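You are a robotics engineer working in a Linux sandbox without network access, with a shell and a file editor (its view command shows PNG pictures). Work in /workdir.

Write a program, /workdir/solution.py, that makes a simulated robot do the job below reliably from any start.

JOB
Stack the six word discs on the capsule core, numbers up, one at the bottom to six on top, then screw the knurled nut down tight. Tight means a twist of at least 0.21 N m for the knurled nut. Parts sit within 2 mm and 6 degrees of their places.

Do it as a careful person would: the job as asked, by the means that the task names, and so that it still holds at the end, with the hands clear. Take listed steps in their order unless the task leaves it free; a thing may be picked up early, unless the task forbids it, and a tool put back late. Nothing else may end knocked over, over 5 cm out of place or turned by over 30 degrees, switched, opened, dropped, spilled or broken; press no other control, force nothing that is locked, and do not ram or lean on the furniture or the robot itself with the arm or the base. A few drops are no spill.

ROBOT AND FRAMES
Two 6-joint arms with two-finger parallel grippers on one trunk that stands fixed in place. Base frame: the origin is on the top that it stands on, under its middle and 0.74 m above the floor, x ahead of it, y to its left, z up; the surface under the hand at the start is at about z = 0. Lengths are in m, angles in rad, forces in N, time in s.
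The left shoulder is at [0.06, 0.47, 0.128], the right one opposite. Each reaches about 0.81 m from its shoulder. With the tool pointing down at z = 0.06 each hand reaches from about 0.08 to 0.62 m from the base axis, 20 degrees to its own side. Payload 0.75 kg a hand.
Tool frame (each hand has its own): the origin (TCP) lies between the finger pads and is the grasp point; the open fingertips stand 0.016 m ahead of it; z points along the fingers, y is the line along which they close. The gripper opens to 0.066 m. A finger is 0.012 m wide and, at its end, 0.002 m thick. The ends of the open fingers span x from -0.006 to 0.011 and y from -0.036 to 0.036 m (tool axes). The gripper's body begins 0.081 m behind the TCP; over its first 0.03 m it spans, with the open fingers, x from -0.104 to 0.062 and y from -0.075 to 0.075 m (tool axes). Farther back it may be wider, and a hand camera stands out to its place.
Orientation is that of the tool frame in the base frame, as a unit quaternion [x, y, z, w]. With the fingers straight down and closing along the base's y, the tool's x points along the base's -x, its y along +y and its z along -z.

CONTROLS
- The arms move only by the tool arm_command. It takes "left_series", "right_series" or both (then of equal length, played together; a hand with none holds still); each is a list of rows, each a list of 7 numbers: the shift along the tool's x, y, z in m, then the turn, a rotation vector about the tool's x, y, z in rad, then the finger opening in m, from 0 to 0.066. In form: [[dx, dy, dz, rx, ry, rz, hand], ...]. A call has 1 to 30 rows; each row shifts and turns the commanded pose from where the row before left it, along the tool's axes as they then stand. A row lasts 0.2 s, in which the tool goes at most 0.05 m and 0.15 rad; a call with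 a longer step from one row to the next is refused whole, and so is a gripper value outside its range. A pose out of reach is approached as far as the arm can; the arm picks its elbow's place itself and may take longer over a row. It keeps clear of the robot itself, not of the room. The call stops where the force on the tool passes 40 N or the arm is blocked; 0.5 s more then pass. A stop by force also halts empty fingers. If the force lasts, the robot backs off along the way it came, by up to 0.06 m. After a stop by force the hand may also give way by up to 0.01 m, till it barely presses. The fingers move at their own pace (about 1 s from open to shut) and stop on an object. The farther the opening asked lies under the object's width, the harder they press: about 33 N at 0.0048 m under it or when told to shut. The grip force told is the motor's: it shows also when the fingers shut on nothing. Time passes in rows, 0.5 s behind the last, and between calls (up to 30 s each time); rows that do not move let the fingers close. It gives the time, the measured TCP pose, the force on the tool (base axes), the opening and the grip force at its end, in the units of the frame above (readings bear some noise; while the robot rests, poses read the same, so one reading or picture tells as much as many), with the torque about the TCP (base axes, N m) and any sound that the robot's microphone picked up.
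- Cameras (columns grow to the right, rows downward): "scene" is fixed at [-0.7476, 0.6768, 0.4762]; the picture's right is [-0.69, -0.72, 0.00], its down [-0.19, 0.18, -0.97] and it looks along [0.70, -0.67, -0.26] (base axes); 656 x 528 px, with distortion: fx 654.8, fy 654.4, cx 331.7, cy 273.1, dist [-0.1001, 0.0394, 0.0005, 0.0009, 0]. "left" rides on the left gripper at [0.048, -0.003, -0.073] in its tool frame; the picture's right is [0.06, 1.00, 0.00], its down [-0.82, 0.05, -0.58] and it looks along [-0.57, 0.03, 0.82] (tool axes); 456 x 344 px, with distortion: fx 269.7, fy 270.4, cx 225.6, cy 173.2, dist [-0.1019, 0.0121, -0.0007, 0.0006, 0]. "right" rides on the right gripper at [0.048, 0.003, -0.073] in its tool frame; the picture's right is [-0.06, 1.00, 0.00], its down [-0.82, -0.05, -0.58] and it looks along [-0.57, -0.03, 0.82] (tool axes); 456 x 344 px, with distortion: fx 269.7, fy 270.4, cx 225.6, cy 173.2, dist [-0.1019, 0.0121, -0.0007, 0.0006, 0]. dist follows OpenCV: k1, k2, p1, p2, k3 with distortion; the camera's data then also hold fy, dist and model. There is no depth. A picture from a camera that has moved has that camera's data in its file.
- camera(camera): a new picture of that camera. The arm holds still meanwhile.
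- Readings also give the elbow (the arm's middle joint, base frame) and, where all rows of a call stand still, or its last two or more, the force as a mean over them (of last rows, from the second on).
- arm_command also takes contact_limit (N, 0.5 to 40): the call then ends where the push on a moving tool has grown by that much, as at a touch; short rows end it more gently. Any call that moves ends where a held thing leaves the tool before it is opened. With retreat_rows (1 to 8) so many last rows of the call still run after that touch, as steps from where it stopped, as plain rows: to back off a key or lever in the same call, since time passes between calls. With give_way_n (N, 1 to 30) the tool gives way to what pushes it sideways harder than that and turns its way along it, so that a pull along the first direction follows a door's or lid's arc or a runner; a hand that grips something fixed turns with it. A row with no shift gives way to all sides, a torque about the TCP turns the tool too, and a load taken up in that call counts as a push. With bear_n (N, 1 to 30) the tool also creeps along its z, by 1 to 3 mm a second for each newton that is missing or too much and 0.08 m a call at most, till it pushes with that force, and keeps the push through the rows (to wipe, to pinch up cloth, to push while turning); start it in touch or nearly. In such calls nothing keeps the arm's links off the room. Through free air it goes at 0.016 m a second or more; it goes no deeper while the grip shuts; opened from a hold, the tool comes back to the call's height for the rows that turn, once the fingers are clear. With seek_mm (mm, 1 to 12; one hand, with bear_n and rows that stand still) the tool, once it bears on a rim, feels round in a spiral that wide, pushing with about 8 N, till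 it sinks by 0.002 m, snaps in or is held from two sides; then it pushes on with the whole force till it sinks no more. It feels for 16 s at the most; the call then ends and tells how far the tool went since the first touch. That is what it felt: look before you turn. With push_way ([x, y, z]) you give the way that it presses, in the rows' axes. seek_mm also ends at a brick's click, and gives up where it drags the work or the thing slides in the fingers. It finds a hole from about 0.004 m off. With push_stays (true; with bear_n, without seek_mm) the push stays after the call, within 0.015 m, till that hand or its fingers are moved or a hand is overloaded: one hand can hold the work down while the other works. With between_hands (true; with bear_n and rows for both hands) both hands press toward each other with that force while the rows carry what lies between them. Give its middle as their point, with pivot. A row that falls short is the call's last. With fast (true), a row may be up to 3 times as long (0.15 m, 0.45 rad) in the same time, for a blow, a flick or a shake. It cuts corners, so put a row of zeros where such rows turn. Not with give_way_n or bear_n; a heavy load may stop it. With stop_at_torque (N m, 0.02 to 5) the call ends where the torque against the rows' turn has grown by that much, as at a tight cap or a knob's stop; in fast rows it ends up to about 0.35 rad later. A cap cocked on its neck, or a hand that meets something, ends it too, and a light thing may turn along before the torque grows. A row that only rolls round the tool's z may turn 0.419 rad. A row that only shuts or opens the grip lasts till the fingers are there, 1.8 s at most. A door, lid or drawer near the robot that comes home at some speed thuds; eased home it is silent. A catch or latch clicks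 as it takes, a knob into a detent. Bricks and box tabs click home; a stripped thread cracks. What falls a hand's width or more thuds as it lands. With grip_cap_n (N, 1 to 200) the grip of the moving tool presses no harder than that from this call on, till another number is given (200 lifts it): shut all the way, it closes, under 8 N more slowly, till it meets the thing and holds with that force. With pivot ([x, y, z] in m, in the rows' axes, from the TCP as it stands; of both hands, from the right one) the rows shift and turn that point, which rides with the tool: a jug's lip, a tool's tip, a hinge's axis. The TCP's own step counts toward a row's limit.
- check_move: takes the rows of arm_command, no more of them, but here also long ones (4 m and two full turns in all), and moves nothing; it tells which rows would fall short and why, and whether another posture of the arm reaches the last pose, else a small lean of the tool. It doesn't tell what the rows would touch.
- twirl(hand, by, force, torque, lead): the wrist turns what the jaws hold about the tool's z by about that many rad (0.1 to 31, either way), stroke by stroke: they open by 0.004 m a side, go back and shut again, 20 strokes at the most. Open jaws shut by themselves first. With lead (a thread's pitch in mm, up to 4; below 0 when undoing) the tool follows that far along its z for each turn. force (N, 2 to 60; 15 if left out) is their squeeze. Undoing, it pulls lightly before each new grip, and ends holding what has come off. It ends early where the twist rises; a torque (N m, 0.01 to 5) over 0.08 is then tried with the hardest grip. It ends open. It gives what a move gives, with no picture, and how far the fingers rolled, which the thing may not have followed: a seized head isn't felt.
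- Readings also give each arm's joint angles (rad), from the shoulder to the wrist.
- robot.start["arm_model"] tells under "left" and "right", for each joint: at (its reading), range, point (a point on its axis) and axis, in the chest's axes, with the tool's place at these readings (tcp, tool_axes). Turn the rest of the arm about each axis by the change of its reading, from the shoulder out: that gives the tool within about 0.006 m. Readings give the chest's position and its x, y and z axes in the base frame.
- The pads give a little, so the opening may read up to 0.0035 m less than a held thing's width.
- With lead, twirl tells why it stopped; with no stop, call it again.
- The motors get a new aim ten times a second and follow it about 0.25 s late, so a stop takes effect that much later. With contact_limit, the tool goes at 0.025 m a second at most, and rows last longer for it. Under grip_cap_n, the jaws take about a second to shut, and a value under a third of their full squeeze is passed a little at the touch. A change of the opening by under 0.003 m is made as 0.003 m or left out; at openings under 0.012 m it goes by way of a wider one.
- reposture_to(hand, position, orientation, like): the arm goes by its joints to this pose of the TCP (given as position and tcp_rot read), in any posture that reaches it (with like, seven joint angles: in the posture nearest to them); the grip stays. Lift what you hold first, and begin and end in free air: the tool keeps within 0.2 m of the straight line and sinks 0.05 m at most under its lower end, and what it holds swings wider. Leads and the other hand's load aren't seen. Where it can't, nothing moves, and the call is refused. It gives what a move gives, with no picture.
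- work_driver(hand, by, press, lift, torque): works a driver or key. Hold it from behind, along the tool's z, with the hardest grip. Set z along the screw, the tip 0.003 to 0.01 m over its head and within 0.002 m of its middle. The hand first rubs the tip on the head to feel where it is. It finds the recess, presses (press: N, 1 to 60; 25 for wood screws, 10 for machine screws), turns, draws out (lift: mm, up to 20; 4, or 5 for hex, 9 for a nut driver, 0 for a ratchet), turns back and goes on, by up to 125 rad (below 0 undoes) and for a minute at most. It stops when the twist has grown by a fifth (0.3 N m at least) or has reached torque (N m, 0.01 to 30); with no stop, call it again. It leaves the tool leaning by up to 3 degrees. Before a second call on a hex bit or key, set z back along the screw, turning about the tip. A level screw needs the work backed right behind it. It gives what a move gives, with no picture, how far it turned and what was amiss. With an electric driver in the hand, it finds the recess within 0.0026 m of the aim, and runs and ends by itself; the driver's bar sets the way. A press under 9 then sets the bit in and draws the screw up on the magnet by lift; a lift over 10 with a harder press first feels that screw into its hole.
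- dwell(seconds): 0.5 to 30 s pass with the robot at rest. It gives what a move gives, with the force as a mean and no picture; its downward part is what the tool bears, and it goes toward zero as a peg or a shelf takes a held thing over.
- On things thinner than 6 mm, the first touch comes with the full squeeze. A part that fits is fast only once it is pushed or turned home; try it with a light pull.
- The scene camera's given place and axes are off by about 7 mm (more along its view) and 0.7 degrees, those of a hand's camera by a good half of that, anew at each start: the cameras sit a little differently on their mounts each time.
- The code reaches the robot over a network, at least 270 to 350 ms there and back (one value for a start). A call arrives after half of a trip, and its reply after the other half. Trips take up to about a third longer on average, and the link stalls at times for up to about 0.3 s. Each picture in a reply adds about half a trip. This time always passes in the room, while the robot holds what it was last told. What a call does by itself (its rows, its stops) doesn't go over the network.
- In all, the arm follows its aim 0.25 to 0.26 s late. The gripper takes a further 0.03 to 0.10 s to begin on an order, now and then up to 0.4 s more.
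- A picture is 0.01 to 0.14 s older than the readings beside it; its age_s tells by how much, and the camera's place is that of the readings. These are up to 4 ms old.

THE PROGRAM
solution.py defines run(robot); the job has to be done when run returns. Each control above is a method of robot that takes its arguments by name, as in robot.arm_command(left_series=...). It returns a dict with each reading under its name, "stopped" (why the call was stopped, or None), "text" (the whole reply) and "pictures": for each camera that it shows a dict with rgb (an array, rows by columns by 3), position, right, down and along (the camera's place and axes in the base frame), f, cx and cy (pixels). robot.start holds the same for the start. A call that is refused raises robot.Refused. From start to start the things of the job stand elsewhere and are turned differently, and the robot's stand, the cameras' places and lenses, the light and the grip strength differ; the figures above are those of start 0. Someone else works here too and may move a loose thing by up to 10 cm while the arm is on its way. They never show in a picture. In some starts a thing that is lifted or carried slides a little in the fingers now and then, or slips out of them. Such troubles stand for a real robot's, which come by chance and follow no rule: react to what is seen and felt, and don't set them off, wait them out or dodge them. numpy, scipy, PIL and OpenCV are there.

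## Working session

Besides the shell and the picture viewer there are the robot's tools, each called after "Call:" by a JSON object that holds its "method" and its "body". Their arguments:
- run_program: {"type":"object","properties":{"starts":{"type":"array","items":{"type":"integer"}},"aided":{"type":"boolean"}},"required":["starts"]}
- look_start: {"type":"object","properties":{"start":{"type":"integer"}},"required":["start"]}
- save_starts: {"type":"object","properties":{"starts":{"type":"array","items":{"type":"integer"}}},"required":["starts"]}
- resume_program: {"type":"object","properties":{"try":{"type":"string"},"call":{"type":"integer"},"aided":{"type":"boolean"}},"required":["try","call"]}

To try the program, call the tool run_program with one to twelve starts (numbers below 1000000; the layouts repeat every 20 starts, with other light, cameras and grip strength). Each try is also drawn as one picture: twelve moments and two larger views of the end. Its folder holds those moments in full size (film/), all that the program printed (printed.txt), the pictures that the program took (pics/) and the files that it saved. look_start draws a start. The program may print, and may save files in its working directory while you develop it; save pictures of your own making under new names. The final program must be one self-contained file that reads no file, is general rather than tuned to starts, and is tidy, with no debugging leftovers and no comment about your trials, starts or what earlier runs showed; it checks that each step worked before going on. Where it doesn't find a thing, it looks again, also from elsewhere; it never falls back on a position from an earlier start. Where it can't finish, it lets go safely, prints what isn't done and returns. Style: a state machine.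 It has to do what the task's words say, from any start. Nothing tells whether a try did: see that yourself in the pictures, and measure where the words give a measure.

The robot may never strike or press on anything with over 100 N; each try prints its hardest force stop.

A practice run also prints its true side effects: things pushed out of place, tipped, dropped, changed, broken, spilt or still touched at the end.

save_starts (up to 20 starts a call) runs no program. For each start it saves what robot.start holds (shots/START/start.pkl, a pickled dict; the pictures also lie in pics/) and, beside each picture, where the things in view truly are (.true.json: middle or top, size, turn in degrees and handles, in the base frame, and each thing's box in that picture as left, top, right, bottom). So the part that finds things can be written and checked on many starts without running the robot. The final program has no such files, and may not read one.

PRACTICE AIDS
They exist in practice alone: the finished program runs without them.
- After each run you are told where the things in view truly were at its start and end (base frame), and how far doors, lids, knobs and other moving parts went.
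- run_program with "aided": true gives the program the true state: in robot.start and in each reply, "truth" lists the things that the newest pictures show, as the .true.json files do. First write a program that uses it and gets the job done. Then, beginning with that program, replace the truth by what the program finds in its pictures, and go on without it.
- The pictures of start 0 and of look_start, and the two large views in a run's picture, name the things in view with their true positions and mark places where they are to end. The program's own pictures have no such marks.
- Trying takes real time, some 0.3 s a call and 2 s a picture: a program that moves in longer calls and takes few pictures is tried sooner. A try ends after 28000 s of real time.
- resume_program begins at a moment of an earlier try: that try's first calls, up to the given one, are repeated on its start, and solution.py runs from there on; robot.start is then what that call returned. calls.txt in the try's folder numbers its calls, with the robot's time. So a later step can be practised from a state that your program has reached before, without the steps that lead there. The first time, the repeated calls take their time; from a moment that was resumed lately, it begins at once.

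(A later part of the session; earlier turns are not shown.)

View /workdir/dev/m.png

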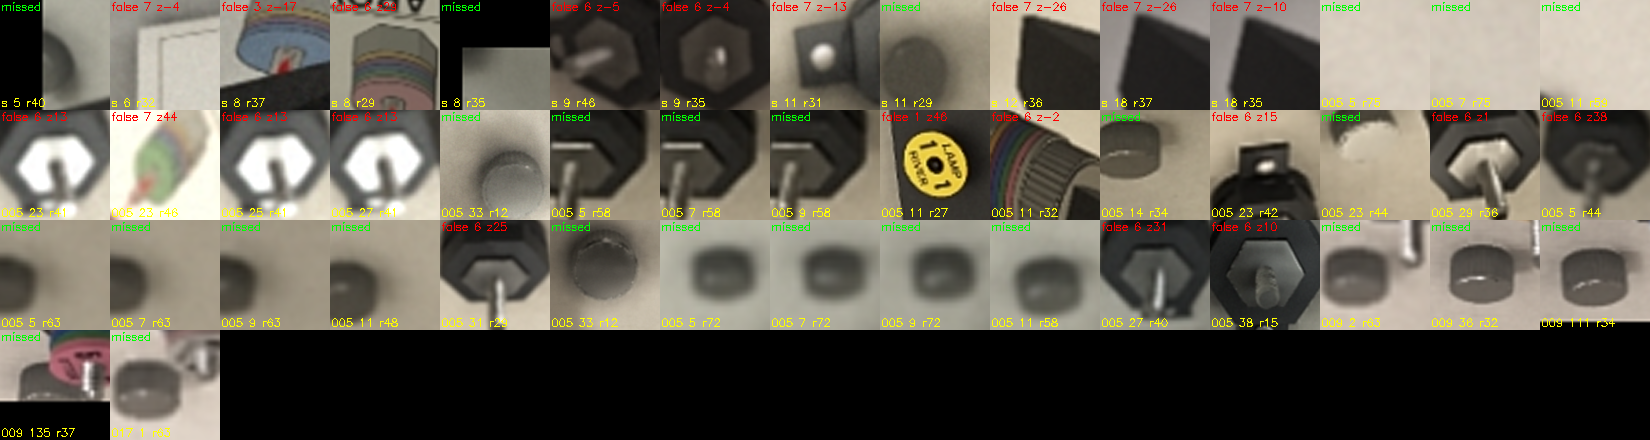

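```bash
cd /workdir && wc -l src/* dev/*.py && cat src/10_head.py
```

```text
  140 src/10_head.py
  365 src/20_vision.py
  209 src/30_arm.py
   10 dev/a1.py
   47 dev/a2.py
   85 dev/a3.py
   24 dev/a4.py
   14 dev/a5.py
   57 dev/a6.py
    8 dev/a7.py
   41 dev/base.py
    7 dev/build.py
    6 dev/c1.py
   10 dev/c2.py
   17 dev/c3.py
   27 dev/c4.py
   10 dev/c5.py
    7 dev/c6.py
   26 dev/k1.py
    9 dev/k2.py
   16 dev/k3.py
   31 dev/k4.py
   26 dev/kin.py
   12 dev/lay.py
   19 dev/lg.py
   15 dev/mont.py
   11 dev/n1.py
   15 dev/p1.py
   13 dev/p2.py
   20 dev/p3.py
   38 dev/p4.py
   36 dev/p5.py
   22 dev/p6.py
   66 dev/p7.py
   12 dev/p8.py
   65 dev/p9.py
   10 dev/q1.py
    6 dev/q2.py
    5 dev/q3.py
   11 dev/shots.py
   24 dev/t1.py
   25 dev/t2.py
   22 dev/t3.py
   12 dev/t4.py
    5 dev/tail.py
   33 dev/trace.py
   27 dev/vis.py
 1716 total
"""Stack the six word discs on the capsule core, then screw the knurled nut down tight.

The hand cameras find every part by fitting its outline. Each grasp and each placement is
measured against the fingers in the same picture, so errors of the arm's readings drop out.
Lengths are in metres and angles in radians.
"""
from dataclasses import dataclass

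import cv2
import numpy as np
from scipy.spatial.transform import Rotation

UP = np.array([0.0, 0.0, 1.0])

# The parts. Discs go by their numbers, one to six; the leaflet gives the colour of each.
NUT = 7
DISC_HUES = {1: 42.0, 2: 275.0, 3: 213.0, 4: 130.0, 5: 345.0}
GREY_DISC = 6
DISC_RADIUS, DISC_THICKNESS, HOLE_RADIUS = 0.015, 0.003, 0.0042
NUT_RADIUS, NUT_HEIGHT = 0.014, 0.014
NUT_FLAT_RADIUS, KNURL_RADIUS, NUT_BEVEL = 0.0126, 0.0138, 0.0011
POST_HEIGHT = 0.017
CORE_SEAT, CORE_TIP, SHAFT_RADIUS = 0.021, 0.048, 0.004

# The gripper: widest opening, fingertips ahead of the TCP, and the outline of a fingertip
# as (x, y beyond the pad's face, z) in the tool frame.
WIDE_OPEN = 0.066
FINGERTIP = 0.016
FINGER_OUTLINE = np.array([[0.0099, 0.0053, 0.008], [0.0088, 0.0001, 0.016],
                           [-0.0016, 0.0001, 0.016], [-0.0038, 0.0001, 0.0038]])

# The arms: a row's longest step, the longest span from shoulder to wrist that is used, the joints'
# dead bands (the shoulder's for each metre of reach) and the least turn worth asking of each.
MOST_ROWS, ROW_SHIFT, ROW_TURN, ROW_ROLL = 30, 0.048, 0.12, 0.4
LONGEST_STRETCH = 0.597
DEAD_BANDS = np.array([0.0062, 0.056, 0.013, 0.010, 0.009, 0.008])
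LEAST_TURNS = np.array([0.001, 0.002, 0.003, 0.005, 0.005, 0.01])
BEARING_FORCE = 7.0

LEAST_PRINT, LEAST_SUPPORT = 0.08, (0.6, 0.7)

# The part of the table that is searched: x from, x to, y from, y to.
WORK_AREA = (-0.04, 0.47, -0.46, 0.46)


# ---------------------------------------------------------------- geometry

def turn(vector):
    return cv2.Rodrigues(np.asarray(vector, float))[0]


def turn_vector(matrix):
    return Rotation.from_matrix(matrix).as_rotvec()


def proper(matrix):
    """The rotation nearest to a matrix of rounded readings."""
    return Rotation.from_matrix(matrix).as_matrix()


def unit(vectors):
    return vectors / np.maximum(np.linalg.norm(vectors, axis=-1, keepdims=True), 1e-12)


def swing_onto(direction, goal):
    """The least rotation that takes one unit vector onto another."""
    axis = np.cross(direction, goal)
    return turn(unit(axis) * np.arctan2(np.linalg.norm(axis), direction @ goal))


def flat_distance(a, b):
    return float(np.hypot(a[0] - b[0], a[1] - b[1]))


def wrap(angle):
    return (angle + np.pi) % (2 * np.pi) - np.pi


def slant(axes):
    """The angle between a part's own z axis and the vertical."""
    return float(np.arccos(np.clip(axes[2, 2], -1, 1)))


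def ring(radius, z=0.0, sides=48, y=0.0):
    angles = np.arange(sides) * 2 * np.pi / sides
    return np.c_[radius * np.cos(angles), y + radius * np.sin(angles), np.full(sides, z)]


def prism(radius, bottom, top, sides=48, y=0.0):
    return np.vstack([ring(radius, bottom, sides, y), ring(radius, top, sides, y)])


def box(xs, ys, zs):
    return np.array([[x, y, z] for x in xs for y in ys for z in zs])


@dataclass
class Pose:
    position: np.ndarray
    axes: np.ndarray

    def place(self, points):
        return self.position + points @ self.axes.T

    def local(self, points):
        return (points - self.position) @ self.axes

    def carry(self, other):
        return Pose(self.place(other.position), self.axes @ other.axes)

    def relative(self, other):
        return Pose(self.local(other.position), self.axes.T @ other.axes)


def upright(position, yaw=0.0):
    return Pose(np.asarray(position, float), turn(UP * yaw))


# The holder of the core, about the core's axis on the table: plate, flange, hex collar; bolts.
HOLDER_SOLIDS = [box((-0.012, 0.012), (-0.044, 0.044), (0.0, 0.003)), prism(0.026, 0.0, 0.008),
                 prism(0.02656, 0.008, 0.0182, 6)]
HOLDER_BOLTS = [ring(0.0045, 0.006, 24, y) for y in (-0.0342, 0.0342)]


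def part_height(part):
    return NUT_HEIGHT if part == NUT else DISC_THICKNESS


def part_radius(part):
    return NUT_RADIUS if part == NUT else DISC_RADIUS


def part_solid(part):
    """A disc or the nut, about the middle of its top face."""
    return prism(part_radius(part), -part_height(part), 0.0)


def part_name(part):
    return "the knurled nut" if part == NUT else f"disc {part}"
```

```bash
cd /workdir && cat src/20_vision.py
```

```text
# ---------------------------------------------------------------- pictures

class Picture:
    """A hand camera's picture, with the poses of the camera and the tool when it was taken."""

    def __init__(self, data, camera, tool, gap):
        self.image = np.asarray(data["rgb"], np.float32)
        self.crisp = self.image - cv2.GaussianBlur(self.image, (0, 0), 3.0)
        self.focal = np.array([data["f"], data.get("fy", data["f"])], float)
        self.centre = np.array([data["cx"], data["cy"]], float)
        self.lens = np.array(data.get("dist", np.zeros(5)), float)
        self.camera, self.tool, self.gap = camera, tool, gap
        brightness = self.image.mean(axis=2)
        bright = brightness > 0.65 * np.percentile(brightness, 90)
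        self.white = np.median(self.image[bright], axis=0)
        self.level = float(self.white.mean())
        self.fingers = self.mask([])
        for side in (1, -1):
            a, b, c, d = self.project(tool.place(finger_outline(gap, side)))
            wedge = np.array([b + 900 * unit(a - b), b, c, c + 900 * unit(d - c)])
            cv2.fillConvexPoly(self.fingers, np.round(wedge).astype(np.int32), 1)
        self.fingers = cv2.dilate(self.fingers, np.ones((7, 7), np.uint8))

    def project(self, points):
        local = self.camera.local(points)
        depth = np.maximum(local[..., 2], 0.01)
        x, y = np.clip(local[..., 0] / depth, -1.5, 1.5), np.clip(local[..., 1] / depth, -1.5, 1.5)
        k1, k2, p1, p2, k3 = self.lens
        r = x * x + y * y
        gain = 1 + r * (k1 + r * (k2 + r * k3))
        u = x * gain + 2 * p1 * x * y + p2 * (r + 2 * x * x)
        v = y * gain + p1 * (r + 2 * y * y) + 2 * p2 * x * y
        return np.stack([u, v], axis=-1) * self.focal + self.centre

    def pixel_size(self, point):
        return float(self.camera.local(point)[2] / self.focal[0])

    def sample(self, pixels, crisp=False):
        """The colours at these pixels; if crisp, less the soft shading around them."""
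        grid = pixels.astype(np.float32).reshape(pixels.shape[0], -1, 2)
        values = cv2.remap(self.crisp if crisp else self.image, grid, None, cv2.INTER_LINEAR, borderMode=cv2.BORDER_REPLICATE)
        return values.reshape(pixels.shape[:-1] + (3,))

    def mask(self, solids, margin=0):
        """The pixels that these convex solids cover."""
        covered = np.zeros(self.image.shape[:2], np.uint8)
        for solid in solids:
            hull = cv2.convexHull(np.round(self.project(solid) * 16).astype(np.int32))
            cv2.fillConvexPoly(covered, hull, 1, shift=4)
        return cv2.dilate(covered, np.ones((2 * margin + 1,) * 2, np.uint8))

    def shows(self, pixels, hidden):
        """Which of these pixels lie in the picture and outside the mask."""
        height, width = hidden.shape
        u, v = np.round(pixels[..., 0]).astype(int), np.round(pixels[..., 1]).astype(int)
        inside = (u > 2) & (u < width - 3) & (v > 2) & (v < height - 3)
        return inside & (hidden[np.clip(v, 0, height - 1), np.clip(u, 0, width - 1)] == 0)

    def outline(self, pose, solid, spacing=2.5):
        """Points on a convex solid's outline, in its own frame, with their outward normals."""
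        pixels = self.project(pose.place(solid))
        first = cv2.convexHull(pixels.astype(np.float32), returnPoints=False).ravel()
        second = np.roll(first, -1)
        sides = pixels[second] - pixels[first]
        lengths = np.maximum(np.linalg.norm(sides, axis=1), 1e-6)
        ends = np.cumsum(lengths)
        along = np.linspace(0, ends[-1], int(np.clip(ends[-1] / spacing, 24, 200)), endpoint=False)
        side = np.searchsorted(ends, along, side="right")
        share = (1 - (ends[side] - along) / lengths[side])[:, None]
        normals = unit(sides[side][:, ::-1] * [1, -1])
        return solid[first[side]] * (1 - share) + solid[second[side]] * share, normals

    def edges(self, pixels, normals, reach, polarity):
        """The offset of the edge along each normal, and its contrast.

        Polarity 1 asks for an edge that is brighter outside, -1 darker outside, 0 for any.
        """
        steps = np.arange(-reach - 1.5, reach + 1.51, 0.5)
        lines = pixels[:, None] + steps[None, :, None] * normals[:, None]
        sideways = normals[:, None, ::-1] * [1, -1]
        profile = sum(self.sample(lines + shift * sideways) for shift in (-1, 0, 1)) / 3
        change, steps = profile[:, 3:] - profile[:, :-3], (steps[3:] + steps[:-3]) / 2
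        polarity = np.broadcast_to(polarity, len(pixels))[:, None]
        slope = np.where(polarity == 0, np.linalg.norm(change, axis=2) / np.sqrt(3),
                         change.mean(axis=2) * polarity)
        peaks = (slope[:, 1:-1] >= slope[:, :-2]) & (slope[:, 1:-1] >= slope[:, 2:])
        merit = np.where(peaks, slope[:, 1:-1], 0) * np.exp(-0.5 * (steps[1:-1] / reach) ** 2)
        best, rows = merit.argmax(axis=1) + 1, np.arange(len(pixels))
        before, peak, after = (slope[rows, best + k] for k in (-1, 0, 1))
        fraction = (after - before) / np.maximum(2 * (2 * peak - before - after), 1e-6)
        contrast = np.where(merit.max(axis=1) > 0, peak, 0) / self.level
        return steps[best] + 0.5 * np.clip(fraction, -1, 1), contrast

    def plan_view(self, z, cell, hidden):
        """The picture laid out on the level z: its points, their colours and which are seen."""
        x, y, height = self.camera.position - z * UP
        span = 1.35 * height
        xs = np.arange(max(WORK_AREA[0], x - span), min(WORK_AREA[1], x + span), cell)
        ys = np.arange(max(WORK_AREA[2], y - span), min(WORK_AREA[3], y + span), cell)
        points = np.stack(np.broadcast_arrays(xs[None], ys[:, None], z), axis=-1)
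        pixels = self.project(points)
        seen = self.shows(pixels, hidden) & (np.hypot(points[..., 0] - x, points[..., 1] - y) < span)
        return points, self.sample(pixels), seen


def camera_pose(data):
    return Pose(np.array(data["position"]), proper(np.array([data["right"], data["down"], data["along"]]).T))


def finger_outline(gap, side):
    return (FINGER_OUTLINE + [0, gap / 2, 0]) * [1, side, 1]


def strongest(score, least, spacing, most):
    """The row and column of the highest local peaks of a score map."""
    peaks = (score >= cv2.dilate(score, np.ones((spacing, spacing), np.uint8))) & (score > least)
    return sorted(zip(*np.nonzero(peaks)), key=lambda cell: -score[cell])[:most]


@dataclass
class Fit:
    pose: Pose
    support: float   # the share of the visible outline that lies on an edge
    visible: float   # the share of the outline that is in view


def slide_onto_edges(picture, pose, contour, reach):
    """Shift a model across the view to where most of its outline lies on edges."""
    points, normals, polarity, _ = contour(pose)
    if len(points) < 12:
        return pose
    pixels = picture.project(pose.place(points))
    steps = np.arange(-reach, reach + 0.1, 1.5)
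    shifts = np.stack(np.meshgrid(steps, steps), axis=-1).reshape(-1, 1, 2)
    change = picture.sample(pixels + shifts + 1.5 * normals) - picture.sample(pixels + shifts - 1.5 * normals)
    slope = np.where(polarity == 0, np.linalg.norm(change, axis=2) / np.sqrt(3), change.mean(axis=2) * polarity)
    best = shifts[np.tanh(slope / (0.15 * picture.level)).mean(axis=1).argmax(), 0]
    shift = picture.camera.axes[:, :2] @ best * picture.pixel_size(pose.position)
    return Pose(pose.position + shift, pose.axes)


def fit_contour(picture, pose, contour, reaches, shift_slack, turn_slack, least_contrast):
    """Move a model until its outline lies on the picture's edges.

    contour(pose) gives the visible outline's points, normals and polarities, and its share of
    the whole. The slacks tell how far the model may plausibly be from the pose given.
    """
    guess = pose
    stiffness = 1 / np.r_[np.broadcast_to(shift_slack, 3), np.broadcast_to(turn_slack, 3)] ** 2
    for reach in reaches:
        points, normals, polarity, visible = contour(pose)
        if len(points) < 12:
            return Fit(pose, 0.0, 0.0)
        pixels = picture.project(pose.place(points))
        offsets, contrast = picture.edges(pixels, normals, reach, polarity)
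        targets = pixels + offsets[:, None] * normals
        trust = np.clip(contrast / least_contrast - 0.7, 0, 1)
        for _ in range(4):
            world = pose.place(points)
            pixels = picture.project(world)
            miss = ((targets - pixels) * normals).sum(axis=1)
            slopes = np.stack([((picture.project(world + 1e-5 * axis) - pixels) * normals).sum(axis=1) / 1e-5
                               for axis in np.eye(3)], axis=1)
            slopes = np.hstack([slopes, np.cross(world - pose.position, slopes)])
            weights = trust / (1 + (miss / (0.25 * reach)) ** 2)
            drift = np.r_[pose.position - guess.position, turn_vector(pose.axes @ guess.axes.T)]
            step = np.linalg.solve(slopes.T @ (slopes * weights[:, None]) + np.diag(stiffness),
                                   slopes.T @ (weights * miss) - stiffness * drift)
            pose = Pose(pose.position + step[:3], turn(step[3:]) @ pose.axes)
    return Fit(pose, float(np.mean((contrast > least_contrast) & (np.abs(miss) < 0.9))), visible)


# ---------------------------------------------------------------- what the pictures show

def fit_fingers(picture):
    """Where the fingertips, and so the tool, truly are in the picture."""
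    def contour(pose):
        points, normals = [], []
        for side in (1, -1):
            corners = finger_outline(picture.gap, side)
            pixels = picture.project(pose.place(corners))
            for k in range(3):
                share = np.linspace(0.14, 0.86, 16)[:, None]
                points.append(corners[k] * (1 - share) + corners[k + 1] * share)
                normals.append(np.tile(unit(pixels[k + 1] - pixels[k])[::-1] * [-side, side], (16, 1)))
        return np.vstack(points), np.vstack(normals), np.ones(96), 1.0

    fits = []
    for farther in (0.0, -0.005, 0.005, -0.01, 0.01):
        guess = Pose(picture.tool.position + farther * picture.camera.axes[:, 2], picture.tool.axes)
        guess = slide_onto_edges(picture, guess, contour, 30)
        fits.append(fit_contour(picture, guess, contour, (7, 5, 3, 2, 2), 0.01, 0.008, 0.08))
    return max(fits, key=lambda fit: fit.support)


def fit_holder(picture, pose, covers, turn_slack, search):
    """Fit the core's holder; covers are solids that may stand in front of it."""
    hidden = picture.fingers | picture.mask(covers, 4)

    def contour(pose):
        solids = [pose.place(solid) for solid in HOLDER_SOLIDS]
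        body = picture.mask(solids)
        collar = picture.mask(solids[1:] + [pose.place(prism(SHAFT_RADIUS, 0, CORE_TIP, 12))], 2)
        pieces, whole = [], 0
        for solid, polarity in [(s, 1) for s in HOLDER_SOLIDS] + [(b, -1) for b in HOLDER_BOLTS]:
            points, normals = picture.outline(pose, solid)
            pixels = picture.project(pose.place(points))
            beside = np.clip(pixels + 2 * normals, 3, np.array(body.shape[::-1]) - 4)
            outer = picture.shows(beside, body if polarity > 0 else collar)
            keep = outer & picture.shows(pixels, hidden)
            pieces.append((points[keep], normals[keep], np.full(keep.sum(), polarity)))
            whole += outer.sum()
        points, normals, polarity = (np.concatenate(column) for column in zip(*pieces))
        return points, normals, polarity, len(points) / max(whole, len(points), 1)

    pose = slide_onto_edges(picture, pose, contour, search / picture.pixel_size(pose.position))
    return fit_contour(picture, pose, contour, (7, 5, 3, 2, 2), 0.02, turn_slack, 0.05)


def find_holder(picture):
    """The best fit of the holder anywhere in the picture, or None."""
    cell = 0.002
    points, colours, seen = picture.plan_view(0.008, cell, picture.fingers)
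    darkness = (np.clip((0.5 - colours.mean(axis=2) / picture.level) / 0.12, -1, 1) * seen).astype(np.float32)
    x, y = np.meshgrid(np.arange(-30, 31) * cell, np.arange(-30, 31) * cell)
    yaws, scores = np.radians(np.arange(0, 180, 12)), []
    for yaw in yaws:
        across, along = x * np.cos(yaw) + y * np.sin(yaw), y * np.cos(yaw) - x * np.sin(yaw)
        beyond = np.minimum(np.hypot(x, y) - 0.026, np.maximum(abs(across) - 0.012, abs(along) - 0.044))
        inner, outer = (beyond < -0.001) & (np.hypot(x, y) > 0.019), (beyond > 0.004) & (beyond < 0.012)
        scores.append(cv2.filter2D(darkness, -1, inner / inner.sum() - outer / outer.sum(),
                                   borderType=cv2.BORDER_CONSTANT))
    scores, fits = np.array(scores), []
    for peak in strongest(scores.max(axis=0), 0.8, 15, 4):
        guess = upright(points[peak] * [1, 1, 0], yaws[scores[:, peak[0], peak[1]].argmax()])
        fit = fit_holder(picture, guess, [], (0.03, 0.03, 0.2), 0.01)
        fit = fit_holder(picture, fit.pose, [], (0.03, 0.03, 0.1), 0.0)
        if fit.support > 0.7 and fit.visible > 0.6 and abs(fit.pose.position[2]) < 0.04 and slant(fit.pose.axes) < 0.2:
            fits.append(fit)
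    return max(fits, key=lambda fit: fit.support * fit.visible, default=None)


def part_contour(picture, part, pose, hidden):
    """A disc's rim and hole; the nut's flat top, the knurl's upper edge and the wall's outline."""
    if part == NUT:
        points, normals = picture.outline(pose, prism(KNURL_RADIUS, NUT_BEVEL - NUT_HEIGHT, -NUT_BEVEL))
        wall = points[:, 2] < -2 * NUT_BEVEL
        pieces = [picture.outline(pose, ring(NUT_FLAT_RADIUS)), picture.outline(pose, ring(KNURL_RADIUS, -NUT_BEVEL)),
                  (points[wall], normals[wall])]
    else:
        pieces = [picture.outline(pose, ring(radius)) for radius in (DISC_RADIUS, HOLE_RADIUS)]
    points, normals = (np.concatenate(column) for column in zip(*pieces))
    keep = picture.shows(picture.project(pose.place(points)), hidden)
    return points[keep], normals[keep], np.zeros(keep.sum()), keep.mean()


def search_part(picture, part, pose, hidden, across, along, grain=0.8):
    """Try a part at all places within these distances across and along the line of sight."""
    points, normals, _, visible = part_contour(picture, part, pose, hidden)
    if len(points) < 12:
        return Fit(pose, 0.0, 0.0)
    size, sight = picture.pixel_size(pose.position), unit(pose.position - picture.camera.position)
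    middle = picture.project(pose.position)
    spokes = picture.project(pose.place(points)) - middle
    distance = np.linalg.norm(pose.position - picture.camera.position)
    step = max(grain, across / size / 12)
    steps = np.arange(-int(across / size / step), int(across / size / step) + 1) * step
    shifts = np.stack(np.meshgrid(steps, steps), axis=-1).reshape(-1, 1, 2)
    best = Fit(pose, -1.0, visible)
    for farther in np.linspace(-along, along, 2 * int(along / distance * np.abs(spokes).max() / grain) + 3):
        pixels = middle + spokes * distance / (distance + farther) + shifts
        inner, on, outer = (picture.sample(pixels + offset * normals, True) for offset in (-1.2, 0, 1.2))
        contrast = (cv2.blur(outer - inner, (3, 1)) ** 2).sum(axis=2)
        if part == NUT:
            contrast += 2 * ((outer + inner - 2 * on) ** 2).sum(axis=2)
        score = np.tanh(np.sqrt(contrast) / (0.12 * picture.level)).mean(axis=1)
        if score.max() > best.support:
            shift = picture.camera.axes[:, :2] @ shifts[score.argmax(), 0] * size * (1 + farther / distance)
            best = Fit(Pose(pose.position + sight * farther + shift, pose.axes), float(score.max()), visible)
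    return best


def fit_part(picture, part, pose, hidden, across, along, turn_slack=0.01):
    """Fit a disc or the nut near this pose of its top face."""
    pose = search_part(picture, part, pose, hidden, across, along).pose
    if part == NUT:
        size = picture.pixel_size(pose.position)
        return search_part(picture, part, pose, hidden, 1.6 * size, 8 * size, 0.2)
    return fit_contour(picture, pose, lambda pose: part_contour(picture, part, pose, hidden),
                       (2, 1.5, 1.5), 0.003, turn_slack, 0.02)


def read_face(picture, pose, hidden):
    """The colour of a round face against the table's white, and how much print it bears."""
    pixels = picture.project(pose.place(np.vstack([ring(r) for r in np.linspace(0.0058, 0.0118, 6)])))
    seen = picture.shows(pixels, hidden).reshape(6, -1)
    if seen.mean() < 0.2:
        return np.zeros(3), 0.0
    colours = picture.sample(pixels).reshape(6, -1, 3) / picture.white
    shade = colours.mean(axis=2)
    detail = np.abs(shade - (np.roll(shade, 3, axis=1) + np.roll(shade, -3, axis=1)) / 2)
    colour = np.median(colours[seen], axis=0)
    return colour, float(np.percentile(detail[seen], 80) / max(colour.mean(), 0.05))


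def stands_alone(picture, pose, hidden):
    """Whether plain ground surrounds a nut at this pose; a drawing has lines around it."""
    around = (picture.mask([pose.place(prism(0.024, -0.016, 0.002))])
              > (picture.mask([pose.place(prism(0.0155, -0.0145, 0.0))], 3) | hidden))
    detail = np.linalg.norm(cv2.GaussianBlur(picture.crisp, (0, 0), 0.7), axis=2)
    return around.sum() > 20 and np.percentile(detail[around], 75) < 0.05 * picture.level


def disc_by_colour(colour):
    """The number of the coloured disc that has this colour; None for a grey."""
    hue, saturation, _ = cv2.cvtColor(np.float32([[colour]]), cv2.COLOR_RGB2HSV)[0, 0]
    if saturation < 0.2:
        return None
    return min(DISC_HUES, key=lambda disc: abs(wrap(np.radians(hue - DISC_HUES[disc]))))


def round_spots(picture, hidden):
    """Rough poses of whatever is round and about as wide as a disc, best first."""
    level = 0.014
    cell = float(np.clip(0.005 * (picture.camera.position[2] - level), 0.0008, 0.0014))
    points, colours, seen = picture.plan_view(level, cell, hidden)
    colours = cv2.GaussianBlur(colours / picture.level, (0, 0), 0.8)
    dx, dy = (cv2.Sobel(colours, cv2.CV_32F, *order, scale=0.125) for order in ((1, 0), (0, 1)))
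    weight = (seen / ((dx * dx + dy * dy).sum(axis=2) + 0.025 ** 2)).astype(np.float32)
    cosine, sine = (dx * dx - dy * dy).sum(axis=2) * weight, (2 * dx * dy).sum(axis=2) * weight
    half = int(0.021 / cell)
    x, y = np.meshgrid(np.arange(-half, half + 1) * cell, np.arange(-half, half + 1) * cell)
    radii, scores, bearing = np.arange(0.0125, 0.0181, 0.0011), [], 2 * np.arctan2(y, x)
    for radius in radii:
        band = np.exp(-0.5 * ((np.hypot(x, y) - radius) / 0.0006) ** 2)
        scores.append(sum(cv2.filter2D(field, -1, band * wave / band.sum(), borderType=cv2.BORDER_CONSTANT)
                          for field, wave in ((cosine, np.cos(bearing)), (sine, np.sin(bearing)))))
    return [points[peak] for peak in strongest(np.max(scores, axis=0), 0.25, int(0.016 / cell), 14)]


@dataclass
class Sighting:
    part: int
    pose: Pose
    printed: bool
    eye: np.ndarray


def find_parts(picture, hidden):
    """Sightings of the discs and the nut that the picture shows."""
    found, eye = [], picture.camera.position
    for point in round_spots(picture, hidden):
        depth = 0.17 * np.linalg.norm(point - eye)
        fit = fit_part(picture, GREY_DISC, upright(point), hidden, 0.002, depth)
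        colour, marks = read_face(picture, fit.pose, hidden)
        part = disc_by_colour(colour) or (GREY_DISC if marks > LEAST_PRINT and fit.support > 0.7 else NUT)
        if part == NUT:
            fit = fit_part(picture, NUT, upright(point), hidden, 0.008, depth)
            colour, marks = read_face(picture, fit.pose, hidden)
            if marks > 1.2 * LEAST_PRINT or not stands_alone(picture, fit.pose, hidden):
                continue
        if fit.support > LEAST_SUPPORT[part == NUT] and fit.visible > 0.6 and colour.max() > 0.2 and -0.03 < fit.pose.position[2] < 0.06:
            found.append(Sighting(part, fit.pose, marks > LEAST_PRINT, eye))
    return found
```

```bash
cd /workdir && cat src/30_arm.py
```

```text
# ---------------------------------------------------------------- the arms

class Trouble(Exception):
    """A step did not work; the message tells what was seen or felt."""


class Chain:
    """The kinematics of one arm, by its six driven joints."""

    def __init__(self, model, chest):
        driven = [k for k, axis in enumerate(model["axis"]) if any(axis)]
        self.driven = driven
        self.rest = np.array(model["at"])[driven]
        self.points = np.array(model["point"])[driven] + chest
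        self.axes = unit(np.array(model["axis"])[driven])
        self.limits = np.array(model["range"])[driven]
        self.tool = Pose(np.array(model["tcp"]) + chest, proper(np.array(model["tool_axes"]).T))
        self.shoulder = self.points[1]
        self.wrist = self.tool.local(self.points[4])

    def forward(self, angles):
        """The tool's pose, and how it moves and turns with each joint."""
        link, axes, points = Pose(np.zeros(3), np.eye(3)), [], []
        for axis, point, angle in zip(self.axes, self.points, angles - self.rest):
            axes.append(link.axes @ axis)
            points.append(link.place(point))
            swing = turn(axis * angle)
            link = link.carry(Pose(point - swing @ point, swing))
        pose = link.carry(self.tool)
        return pose, np.hstack([np.cross(axes, pose.position - np.array(points)), axes]).T

    def inverse(self, pose, angles):
        for _ in range(40):
            now, slopes = self.forward(angles)
            miss = np.r_[pose.position - now.position, turn_vector(pose.axes @ now.axes.T)]
            step = np.linalg.solve(slopes.T @ slopes + 1e-7 * np.eye(6), slopes.T @ miss)
            angles = angles + step * min(1, 0.25 / max(np.abs(step).max(), 1e-9))
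            if np.abs(step).max() < 1e-6:
                break
        return angles

    def stretch(self, pose):
        return float(np.linalg.norm(pose.place(self.wrist) - self.shoulder))

    def within_reach(self, pose):
        """This pose, drawn toward the shoulder as far as the arm needs."""
        span = pose.place(self.wrist) - self.shoulder
        flat = np.hypot(span[0], span[1])
        room = np.sqrt(max(LONGEST_STRETCH ** 2 - span[2] ** 2, 0.0))
        return Pose(pose.position - span * [1, 1, 0] * max(0.0, 1 - room / flat), pose.axes)


def between(start, goal, pace):
    """Poses on the straight way from start to goal, at most a row's step apart."""
    shift, swing = goal.position - start.position, turn_vector(goal.axes @ start.axes.T)
    count = max(1, int(np.ceil(max(np.linalg.norm(shift) / pace, np.linalg.norm(swing) / ROW_TURN) - 1e-6)))
    return [Pose(start.position + shift * share, turn(swing * share) @ start.axes)
            for share in np.arange(1, count + 1) / count]


class Arm:
    """One arm with its gripper and camera.

    The hand truly leans a few degrees from its readings. Its pose is given with that lean taken
    out, as far as the pictures have told it.
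    """

    def __init__(self, robot, side):
        self.robot, self.side = robot, side
        self.outward = 1 if side == "left" else -1
        self.chain = Chain(robot.start["arm_model"][side], np.array(robot.start["chest position"]))
        self.opening, self.tilt, self.mounts = WIDE_OPEN, np.eye(3), []
        self.read(robot.start)
        self.forget_command()
        reply = robot.camera(camera=side)
        self.mount = self.pose.relative(camera_pose(reply["pictures"][side]))
        self.calibrate(self.picture(reply))

    @property
    def pose(self):
        return Pose(self.reading.position, self.tilt @ self.reading.axes)

    def read(self, reply):
        self.reading = Pose(np.array(reply[f"{self.side}_position"]),
                            Rotation.from_quat(reply[f"{self.side}_tcp_rot"]).as_matrix())
        self.angles = self.chain.inverse(self.reading, np.array(reply[f"{self.side}_joint angles"])[self.chain.driven])
        self.gap = reply[f"{self.side}_finger_gap"]
        self.force = np.array(reply[f"{self.side}_contact_force"])
        self.moment = np.array(reply[f"{self.side}_moment"])

    def forget_command(self):
        self.command, self.pushing = self.angles, np.full(6, 0.5)

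    def picture(self, reply):
        return Picture(reply["pictures"][self.side], self.pose.carry(self.mount), self.pose, self.gap)

    def look(self):
        return self.picture(self.robot.camera(camera=self.side))

    def calibrate(self, picture):
        """Learn the camera's place on the hand from a picture of the open fingers."""
        fit = fit_fingers(picture)
        if fit.support > 0.9:
            middle = FINGER_OUTLINE.mean(axis=0) * [1, 0, 1]
            self.mounts.append(self.mount.position + middle - picture.tool.local(fit.pose.place(middle)))
            self.mount = Pose(np.median(self.mounts, axis=0), self.mount.axes)

    def level(self, seen):
        """Learn the hand's lean from a thing that stands upright; gives that thing's pose anew."""
        local = self.pose.relative(seen)
        self.tilt = swing_onto(seen.axes[:, 2], UP) @ self.tilt
        return self.pose.carry(local)

    def stance(self, lean=0.0):
        """Fingers down and closing along x, leaning away from the shoulder by this much."""
        return turn(UP * -self.outward * np.pi / 2) @ turn([0, -lean, 0]) @ np.diag([-1.0, 1.0, -1.0])

    def dead_bands(self, pose):
        bands = DEAD_BANDS.copy()
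        bands[1] *= flat_distance(pose.position, self.chain.shoulder)
        return bands

    def send(self, commands, rest=0, **options):
        """Play joint commands as rows; gives the reason of a stop, or None."""
        aim, rows = self.chain.forward(self.command)[0], []
        for command in commands:
            for pose in between(aim, self.chain.forward(command)[0], ROW_SHIFT):
                step = aim.relative(pose)
                rows.append([*step.position.tolist(), *turn_vector(step.axes).tolist(), self.opening])
                aim = pose
            self.pushing = np.clip(self.pushing + (command - self.command) / self.dead_bands(aim), 0, 1)
            self.command = command
        rows += [[0.0] * 6 + [self.opening]] * rest
        return self.play(rows, **options)

    def play(self, rows, **options):
        for first in range(0, len(rows), MOST_ROWS):
            reply = self.robot.arm_command(**{f"{self.side}_series": rows[first:first + MOST_ROWS]}, **options)
            self.read(reply)
            if reply["stopped"] or "out of reach" in reply["text"]:
                self.forget_command()
                return reply["stopped"] or "a pose was out of reach"
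        return None

    def glide(self, goals, pace, **options):
        """Go along straight lines through these poses; gives the reason of a stop, or None.

        A joint only moves once its command has crossed a dead band of friction, so the command
        is led ahead on the side toward which the joint is to move.
        """
        angles, pushing, start, commands = self.angles, self.pushing, self.reading, []
        lead = self.command - angles + (1 - pushing) * self.dead_bands(start)
        for goal in goals:
            goal = Pose(goal.position, self.tilt.T @ goal.axes)
            for pose in between(start, goal, pace):
                wanted = self.chain.inverse(self.chain.within_reach(pose), angles)
                if np.any(wanted < self.chain.limits[:, 0] + 0.02) or np.any(wanted > self.chain.limits[:, 1] - 0.02):
                    raise Trouble(f"the {self.side} arm cannot take a pose on its way")
                moving = np.abs(wanted - angles) > LEAST_TURNS
                pushing = np.where(moving, wanted > angles, pushing)
                offset = lead - (1 - pushing) * self.dead_bands(pose)
                if not commands:
                    commands.append(angles + offset)
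                angles = np.where(moving, wanted, angles)
                commands.append(angles + offset)
            start = goal
        return self.send(commands, rest=1, **options)

    def go(self, *goals, pace=0.025):
        stop = self.glide(goals, pace)
        if stop:
            raise Trouble(stop)

    def travel(self, goal, height):
        """Go to a pose by way of this height."""
        ends = [pose for pose in (self.pose, goal) if pose.position[2] < height]
        self.go(*[Pose(np.r_[pose.position[:2], height], pose.axes) for pose in ends], goal)

    def nudge(self, shift, rows=1):
        """Shift the command a little."""
        aim = self.chain.forward(self.command)[0]
        stop = self.send([self.chain.inverse(self.chain.within_reach(Pose(aim.position + shift * share, aim.axes)), self.command)
                          for share in np.arange(1, rows + 1) / rows])
        if stop:
            raise Trouble(stop)

    def settle(self, position, across, along):
        """Correct by the readings until the TCP is this near to a place, across and in height."""
        for _ in range(8):
            miss = position - self.pose.position
            if np.hypot(miss[0], miss[1]) < across and abs(miss[2]) < along:
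                return True
            if self.force[2] > BEARING_FORCE and miss[2] < 0:
                break
            self.nudge(np.clip(miss, -0.004, 0.004))
        return False

    def roll(self, angle, step=ROW_ROLL, rest=0, **options):
        """Turn the wrist alone; gives the reason of a stop, or None."""
        count = max(1, int(np.ceil(abs(angle) / step)))
        self.command = self.command + np.eye(6)[5] * angle
        rows = [[0.0] * 5 + [angle / count, self.opening]] * count + [[0.0] * 6 + [self.opening]] * rest
        return self.play(rows, **options)

    def grip(self, opening, **options):
        self.opening = opening
        self.send([], rest=1, **options)
```

```bash
cd /workdir && cat dev/p4.py && echo ------- && cat dev/p9.py && echo ------- && cat dev/trace.py dev/tail.py dev/build.py
```

```text
def run(robot):
    VERBOSE[0]=True
    T=robot.start['truth']
    discs=[np.array(t['centre'])+[0,0,.001] for t in T if t['name']=='word disc']
    core=[np.array(t['centre'])*[1,1,0] for t in T if t['name']=='capsule core'][0]
    arms=[Arm(robot,s) for s in('left','right')]
    for a in arms:
        a.go(Pose(np.array([0.24,0.38*a.outward,0.22]),a.stance())); a.calibrate(a.look()); print(mm(a.mounts))
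    a=arms[0]; R=a.stance()
    a.go(Pose(core+[0,.05,.13],R)); p=a.look(); f=find_holder(p); show('holder',f); holder=a.level(f.pose)
    for k in range(1,7):
        print('disc',k)
        hold=np.array([0.002,0,0.0095]); P=upright(discs[k-1]); a.opening=0.048
        a.travel(Pose(P.position+UP*.045-R@hold,R),0.1)
        p=a.look(); f=fit_part(p,k,P,p.fingers,0.015,0.02); f=fit_part(p,k,f.pose,p.fingers,0.002,0.004,0.05); show('over',f); P=f.pose
        a.go(Pose(P.position-R@hold,R),pace=.01); a.settle(P.position-R@hold,.0012,.0015)
        p=a.look(); f=fit_part(p,k,P,p.fingers,0.006,0.006,0.05); show('at',f); show('tool',f,a.pose); P=f.pose
        a.settle(P.position-R@hold,.0012,.0015)
        a.grip(0.0); print('gap',a.gap, LOG[-1][2]['left_grasp_force'])
        p=a.look(); f=fit_part(p,k,P,p.fingers,0.003,0.003,0.05); show('shut',f,a.pose); held=a.pose.relative(f.pose)
        def goal(back,height): return Pose(holder.position+[0,back,CORE_TIP+height+DISC_THICKNESS]-R@held.position,R)
        a.travel(goal(0.03,0.025),0.095)
        for st in range(2):
            p=a.look(); f=fit_part(p,k,a.pose.carry(held),p.fingers,0.003,0.003,0.1); show('held',f,a.pose); held=a.pose.relative(f.pose)
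            covers=[f.pose.place(part_solid(k)),holder.place(prism(DISC_RADIUS,CORE_SEAT,CORE_SEAT+.003*(k-1)))]
            h=fit_holder(p,holder,covers,(0.03,0.03,0.05) if st==0 else 0.005,0.01 if st==0 else 0.003); show('holder',h)
            holder=a.level(h.pose) if st==0 else h.pose
            if st==0: a.go(goal(0,.02),goal(0,.011),pace=.008)
        tip=holder.place(UP*CORE_TIP); off=a.pose.carry(held).place(-UP*DISC_THICKNESS)-a.pose.position
        for s in range(16):
            e=a.pose.position+off-tip; print('     e',mm(e),a.force)
            if e[2]<-.005: break
            a.nudge(-e*[1,1,0]*(e[2]>-.001)-UP*.0025)
        z=holder.position[2]+CORE_SEAT+.003*(k-1)+.006-off[2]
        a.nudge(UP*min(0,z-a.pose.position[2]),3); print('     e',mm(a.pose.position+off-tip),a.force)
        a.look(); a.grip(0.048)
        a.travel(goal(0.03,0.025),0.09); a.look()
    a.go(Pose(np.array([0.24,0.38*a.outward,0.22]),a.stance()))
-------
def state(a,tag):
    r=[x for x in LOG if x[0]=='arm_command'][-1][2]
    print('[%d] %-8s'%(CALLS[0],tag),mm(a.pose.position),'q7 %.3f lead %.3f'%(a.angles[5],a.command[5]-a.angles[5]),'F',a.force,'M',np.round(a.moment*100),'gap %.1f'%(a.gap*1000),r['right_grasp_force'],r['stopped'],'t',r['time'],[k for k in r if 'sound' in k or 'heard' in k])
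def truth():
    return ' | '.join('%s %s y%.0f t%s'%(t['name'].split()[1][:4],(np.array(t['centre'])*1000).round().astype(int),t['yaw'],t['tilt']) for t in TRUTH['now'] or [] if t['name'] in('knurled nut','capsule core') or (t['name']=='word disc' and t['centre'][2]>0.0365))

def screw(robot,a,held,holder):
    hold=np.array([0.001,0,0]); turned=0
    def regrip():
        nonlocal holder
        a.grip(0.066); state(a,'  open')
        a.roll(-2.7-a.angles[5]); state(a,'  back')
        top=holder.place(UP*(0.0606-min(turned,35)*0.0002))
        p=a.look(); f=fit_part(p,NUT,upright(top),p.fingers,0.007,0.005); show('nut',f); show('in tool',f,a.pose); print(truth())
        h=fit_holder(p,holder,[f.pose.place(prism(DISC_RADIUS,-.036,0))],0.005,0.005); show('holder',h); holder=h.pose; show('in holder',f,upright(holder.position))
        goal=np.r_[(f.pose.position-a.pose.axes@hold)[:2],holder.position[2]+0.059]
        a.settle(goal,.0012,.0015); state(a,'  settle')
    for k in range(18):
        q=a.angles[5]
        stop=a.roll(0.4-q,0.3,stop_at_torque=0.08,grip_cap_n=15,**({'bear_n':3} if k<2 else {})); state(a,'turn'); turned+=a.angles[5]-q; print('   turned %.1f'%turned)
        regrip()
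        if stop: break
        a.grip(0.0); state(a,'  shut')
    a.grip(0.0,grip_cap_n=200); state(a,'hard')
    for k in range(24):
        a.roll(0.015 if k<16 else .05,rest=2); state(a,'tight')
        if k%4==3: a.look(); print(truth())
    a.grip(0.066); state(a,'open'); a.look(); print(truth())
def run(robot):
    VERBOSE[0]=True
    arms=[Arm(robot,s) for s in('left','right')]; T=robot.start['truth']; a=arms[1]; R=a.stance()
    print([t for t in T if t['name']=='knurled nut'])
    nut=[np.array(t['centre'])+[0,0,.007] for t in T if t['name']=='knurled nut'][0]
    core=[np.array(t['centre'])*[1,1,0] for t in T if t['name']=='capsule core'][0]
    a.calibrate(a.look()); print(mm(a.mounts))
    a.go(Pose(core+[0,-.03,.11],R)); p=a.look(); f=find_holder(p); show('holder',f); holder=a.level(f.pose)
    k=NUT; hold=np.array([0.0015,0,0.005]); P=upright(nut); a.opening=0.048
    for attempt in range(4):
        a.travel(Pose(P.position+UP*.045-R@hold,R),0.1)
        p=a.look(); f=fit_part(p,k,P,p.fingers,0.015,0.02); show('over',f); P=f.pose
        a.go(Pose(P.position+UP*.012-R@hold,R),pace=.01)
        p=a.look(); f=fit_part(p,k,P,p.fingers,0.006,0.006); show('near',f); P=f.pose
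        a.go(Pose(P.position-R@hold,R),pace=.006); a.settle(P.position-R@hold,.0008,.0015)
        p=a.look(); f=fit_part(p,k,P,p.fingers,0.004,0.004); show('at',f); show('tool',f,a.pose); P=f.pose
        a.settle(P.position-R@hold,.0008,.0015)
        a.grip(0.0); print('gap',a.gap, LOG[-1][2]['right_grasp_force'])
        p=a.look(); f=fit_part(p,k,P,p.fingers,0.003,0.003,0.02); show('shut',f,a.pose); held=a.pose.relative(f.pose)
        def goal(height): return Pose(holder.position+[0,0,CORE_TIP+height+NUT_HEIGHT]-R@held.position,R)
        try: a.travel(goal(0.03),0.095); break
        except Trouble: a.opening=0.048
    for st in range(2):
        p=a.look(); f=fit_part(p,k,a.pose.carry(held),p.fingers,0.003,0.003,0.02); show('held',f,a.pose); held=a.pose.relative(f.pose)
        covers=[f.pose.place(part_solid(k)),holder.place(prism(DISC_RADIUS,CORE_SEAT,CORE_SEAT+.018))]
        h=fit_holder(p,holder,covers,(0.03,0.03,0.05) if st==0 else 0.005,0.01 if st==0 else 0.003); show('holder',h)
        holder=a.level(h.pose) if st==0 else h.pose
        if st==0: a.go(goal(.02),goal(.011),pace=.008)
    tip=holder.place(UP*CORE_TIP); off=a.pose.carry(held).place(-UP*NUT_HEIGHT)-a.pose.position
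    for s in range(12):
        e=a.pose.position+off-tip; print('     e',mm(e),a.force,CALLS[0])
        if a.force[2]>5 and e[2]<.003: break
        a.nudge(-e*[1,1,0]*(e[2]>-.001)-UP*.002)
    a.look(); print(truth())
    a.send([],rest=2,bear_n=5,seek_mm=3); state(a,'seek'); print(LOG[-1][2].get('the right tool went since the first touch'),mm(a.pose.position+off-tip))
    a.look(); print(truth())
    screw(robot,a,held,holder)
-------
import pickle, traceback
np.set_printoptions(precision=1, suppress=True, linewidth=220)
LOG=[]; CALLS=[0]; TRUTH={}; VERBOSE=[False]
def mm(v): return np.round(np.asarray(v)*1000,1)
def deg(R): return np.round(np.degrees(turn_vector(R)),1)
class Spy:
    def __init__(s,robot): s._r=robot; s.start=robot.start; s.Refused=robot.Refused; LOG.append(('start',robot.start)); TRUTH['now']=robot.start.get('truth')
    def __getattr__(s,name):
        f=getattr(s._r,name)
        def call(**k):
            r=f(**k); CALLS[0]+=1
            if name=='camera': TRUTH['now']=r.get('truth')
            else: LOG.append((name,k,r,CALLS[0]))
            if r.get('stopped') or name not in('camera','arm_command') or any(w in r['text'] for w in('sound','heard','reach')):
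                print('   [%d] %s:'%(CALLS[0],name),r.get('stopped'),{a:b for a,b in r.items() if not a.startswith(('left_','right_','chest')) and a not in('text','pictures','truth','stopped') and 'joints allow' not in a})
            return r
        return call

_picture=Arm.picture
def picture(self,reply):
    p=_picture(self,reply); p.call=CALLS[0]
    LOG.append(('look',self.side,reply['pictures'][self.side],[(q.position,q.axes) for q in(p.camera,p.tool)],p.gap,TRUTH['now'],CALLS[0]))
    return p
Arm.picture=picture
_glide=Arm.glide
def glide(self,goals,pace,**o):
    s=_glide(self,goals,pace,**o); g=goals[-1]
    if VERBOSE[0]: print('   [%d] %s -> %s err %s %s F %s gap %.1f'%(CALLS[0],self.side[0],mm(g.position),mm(self.pose.position-g.position),deg(self.pose.axes@g.axes.T),self.force,self.gap*1000))
    return s
Arm.glide=glide
def show(tag,f,frame=None):
    p=f.pose if frame is None else frame.relative(f.pose)
    print('   [%d] %s s%.2f v%.2f %s axis %s'%(CALLS[0],tag,f.support,f.visible,mm(p.position),np.round(np.degrees(p.axes[:2,2]),1)))
_run=run
def run(robot):
    try: _run(Spy(robot))
    except Exception: print(traceback.format_exc())
    pickle.dump(LOG,open('log.pkl','wb'))
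import sys,glob
# usage: build.py [final | extra dev files...]
parts=sorted(glob.glob('/workdir/src/*.py'))
s=''.join(open(p).read() for p in parts)
if sys.argv[1:]!=['final']:
    for f in ['dev/trace.py']+sys.argv[1:]+['dev/tail.py']: s+='\n\n'+open('/workdir/'+f).read()
open('/workdir/solution.py','w').write(s)
```

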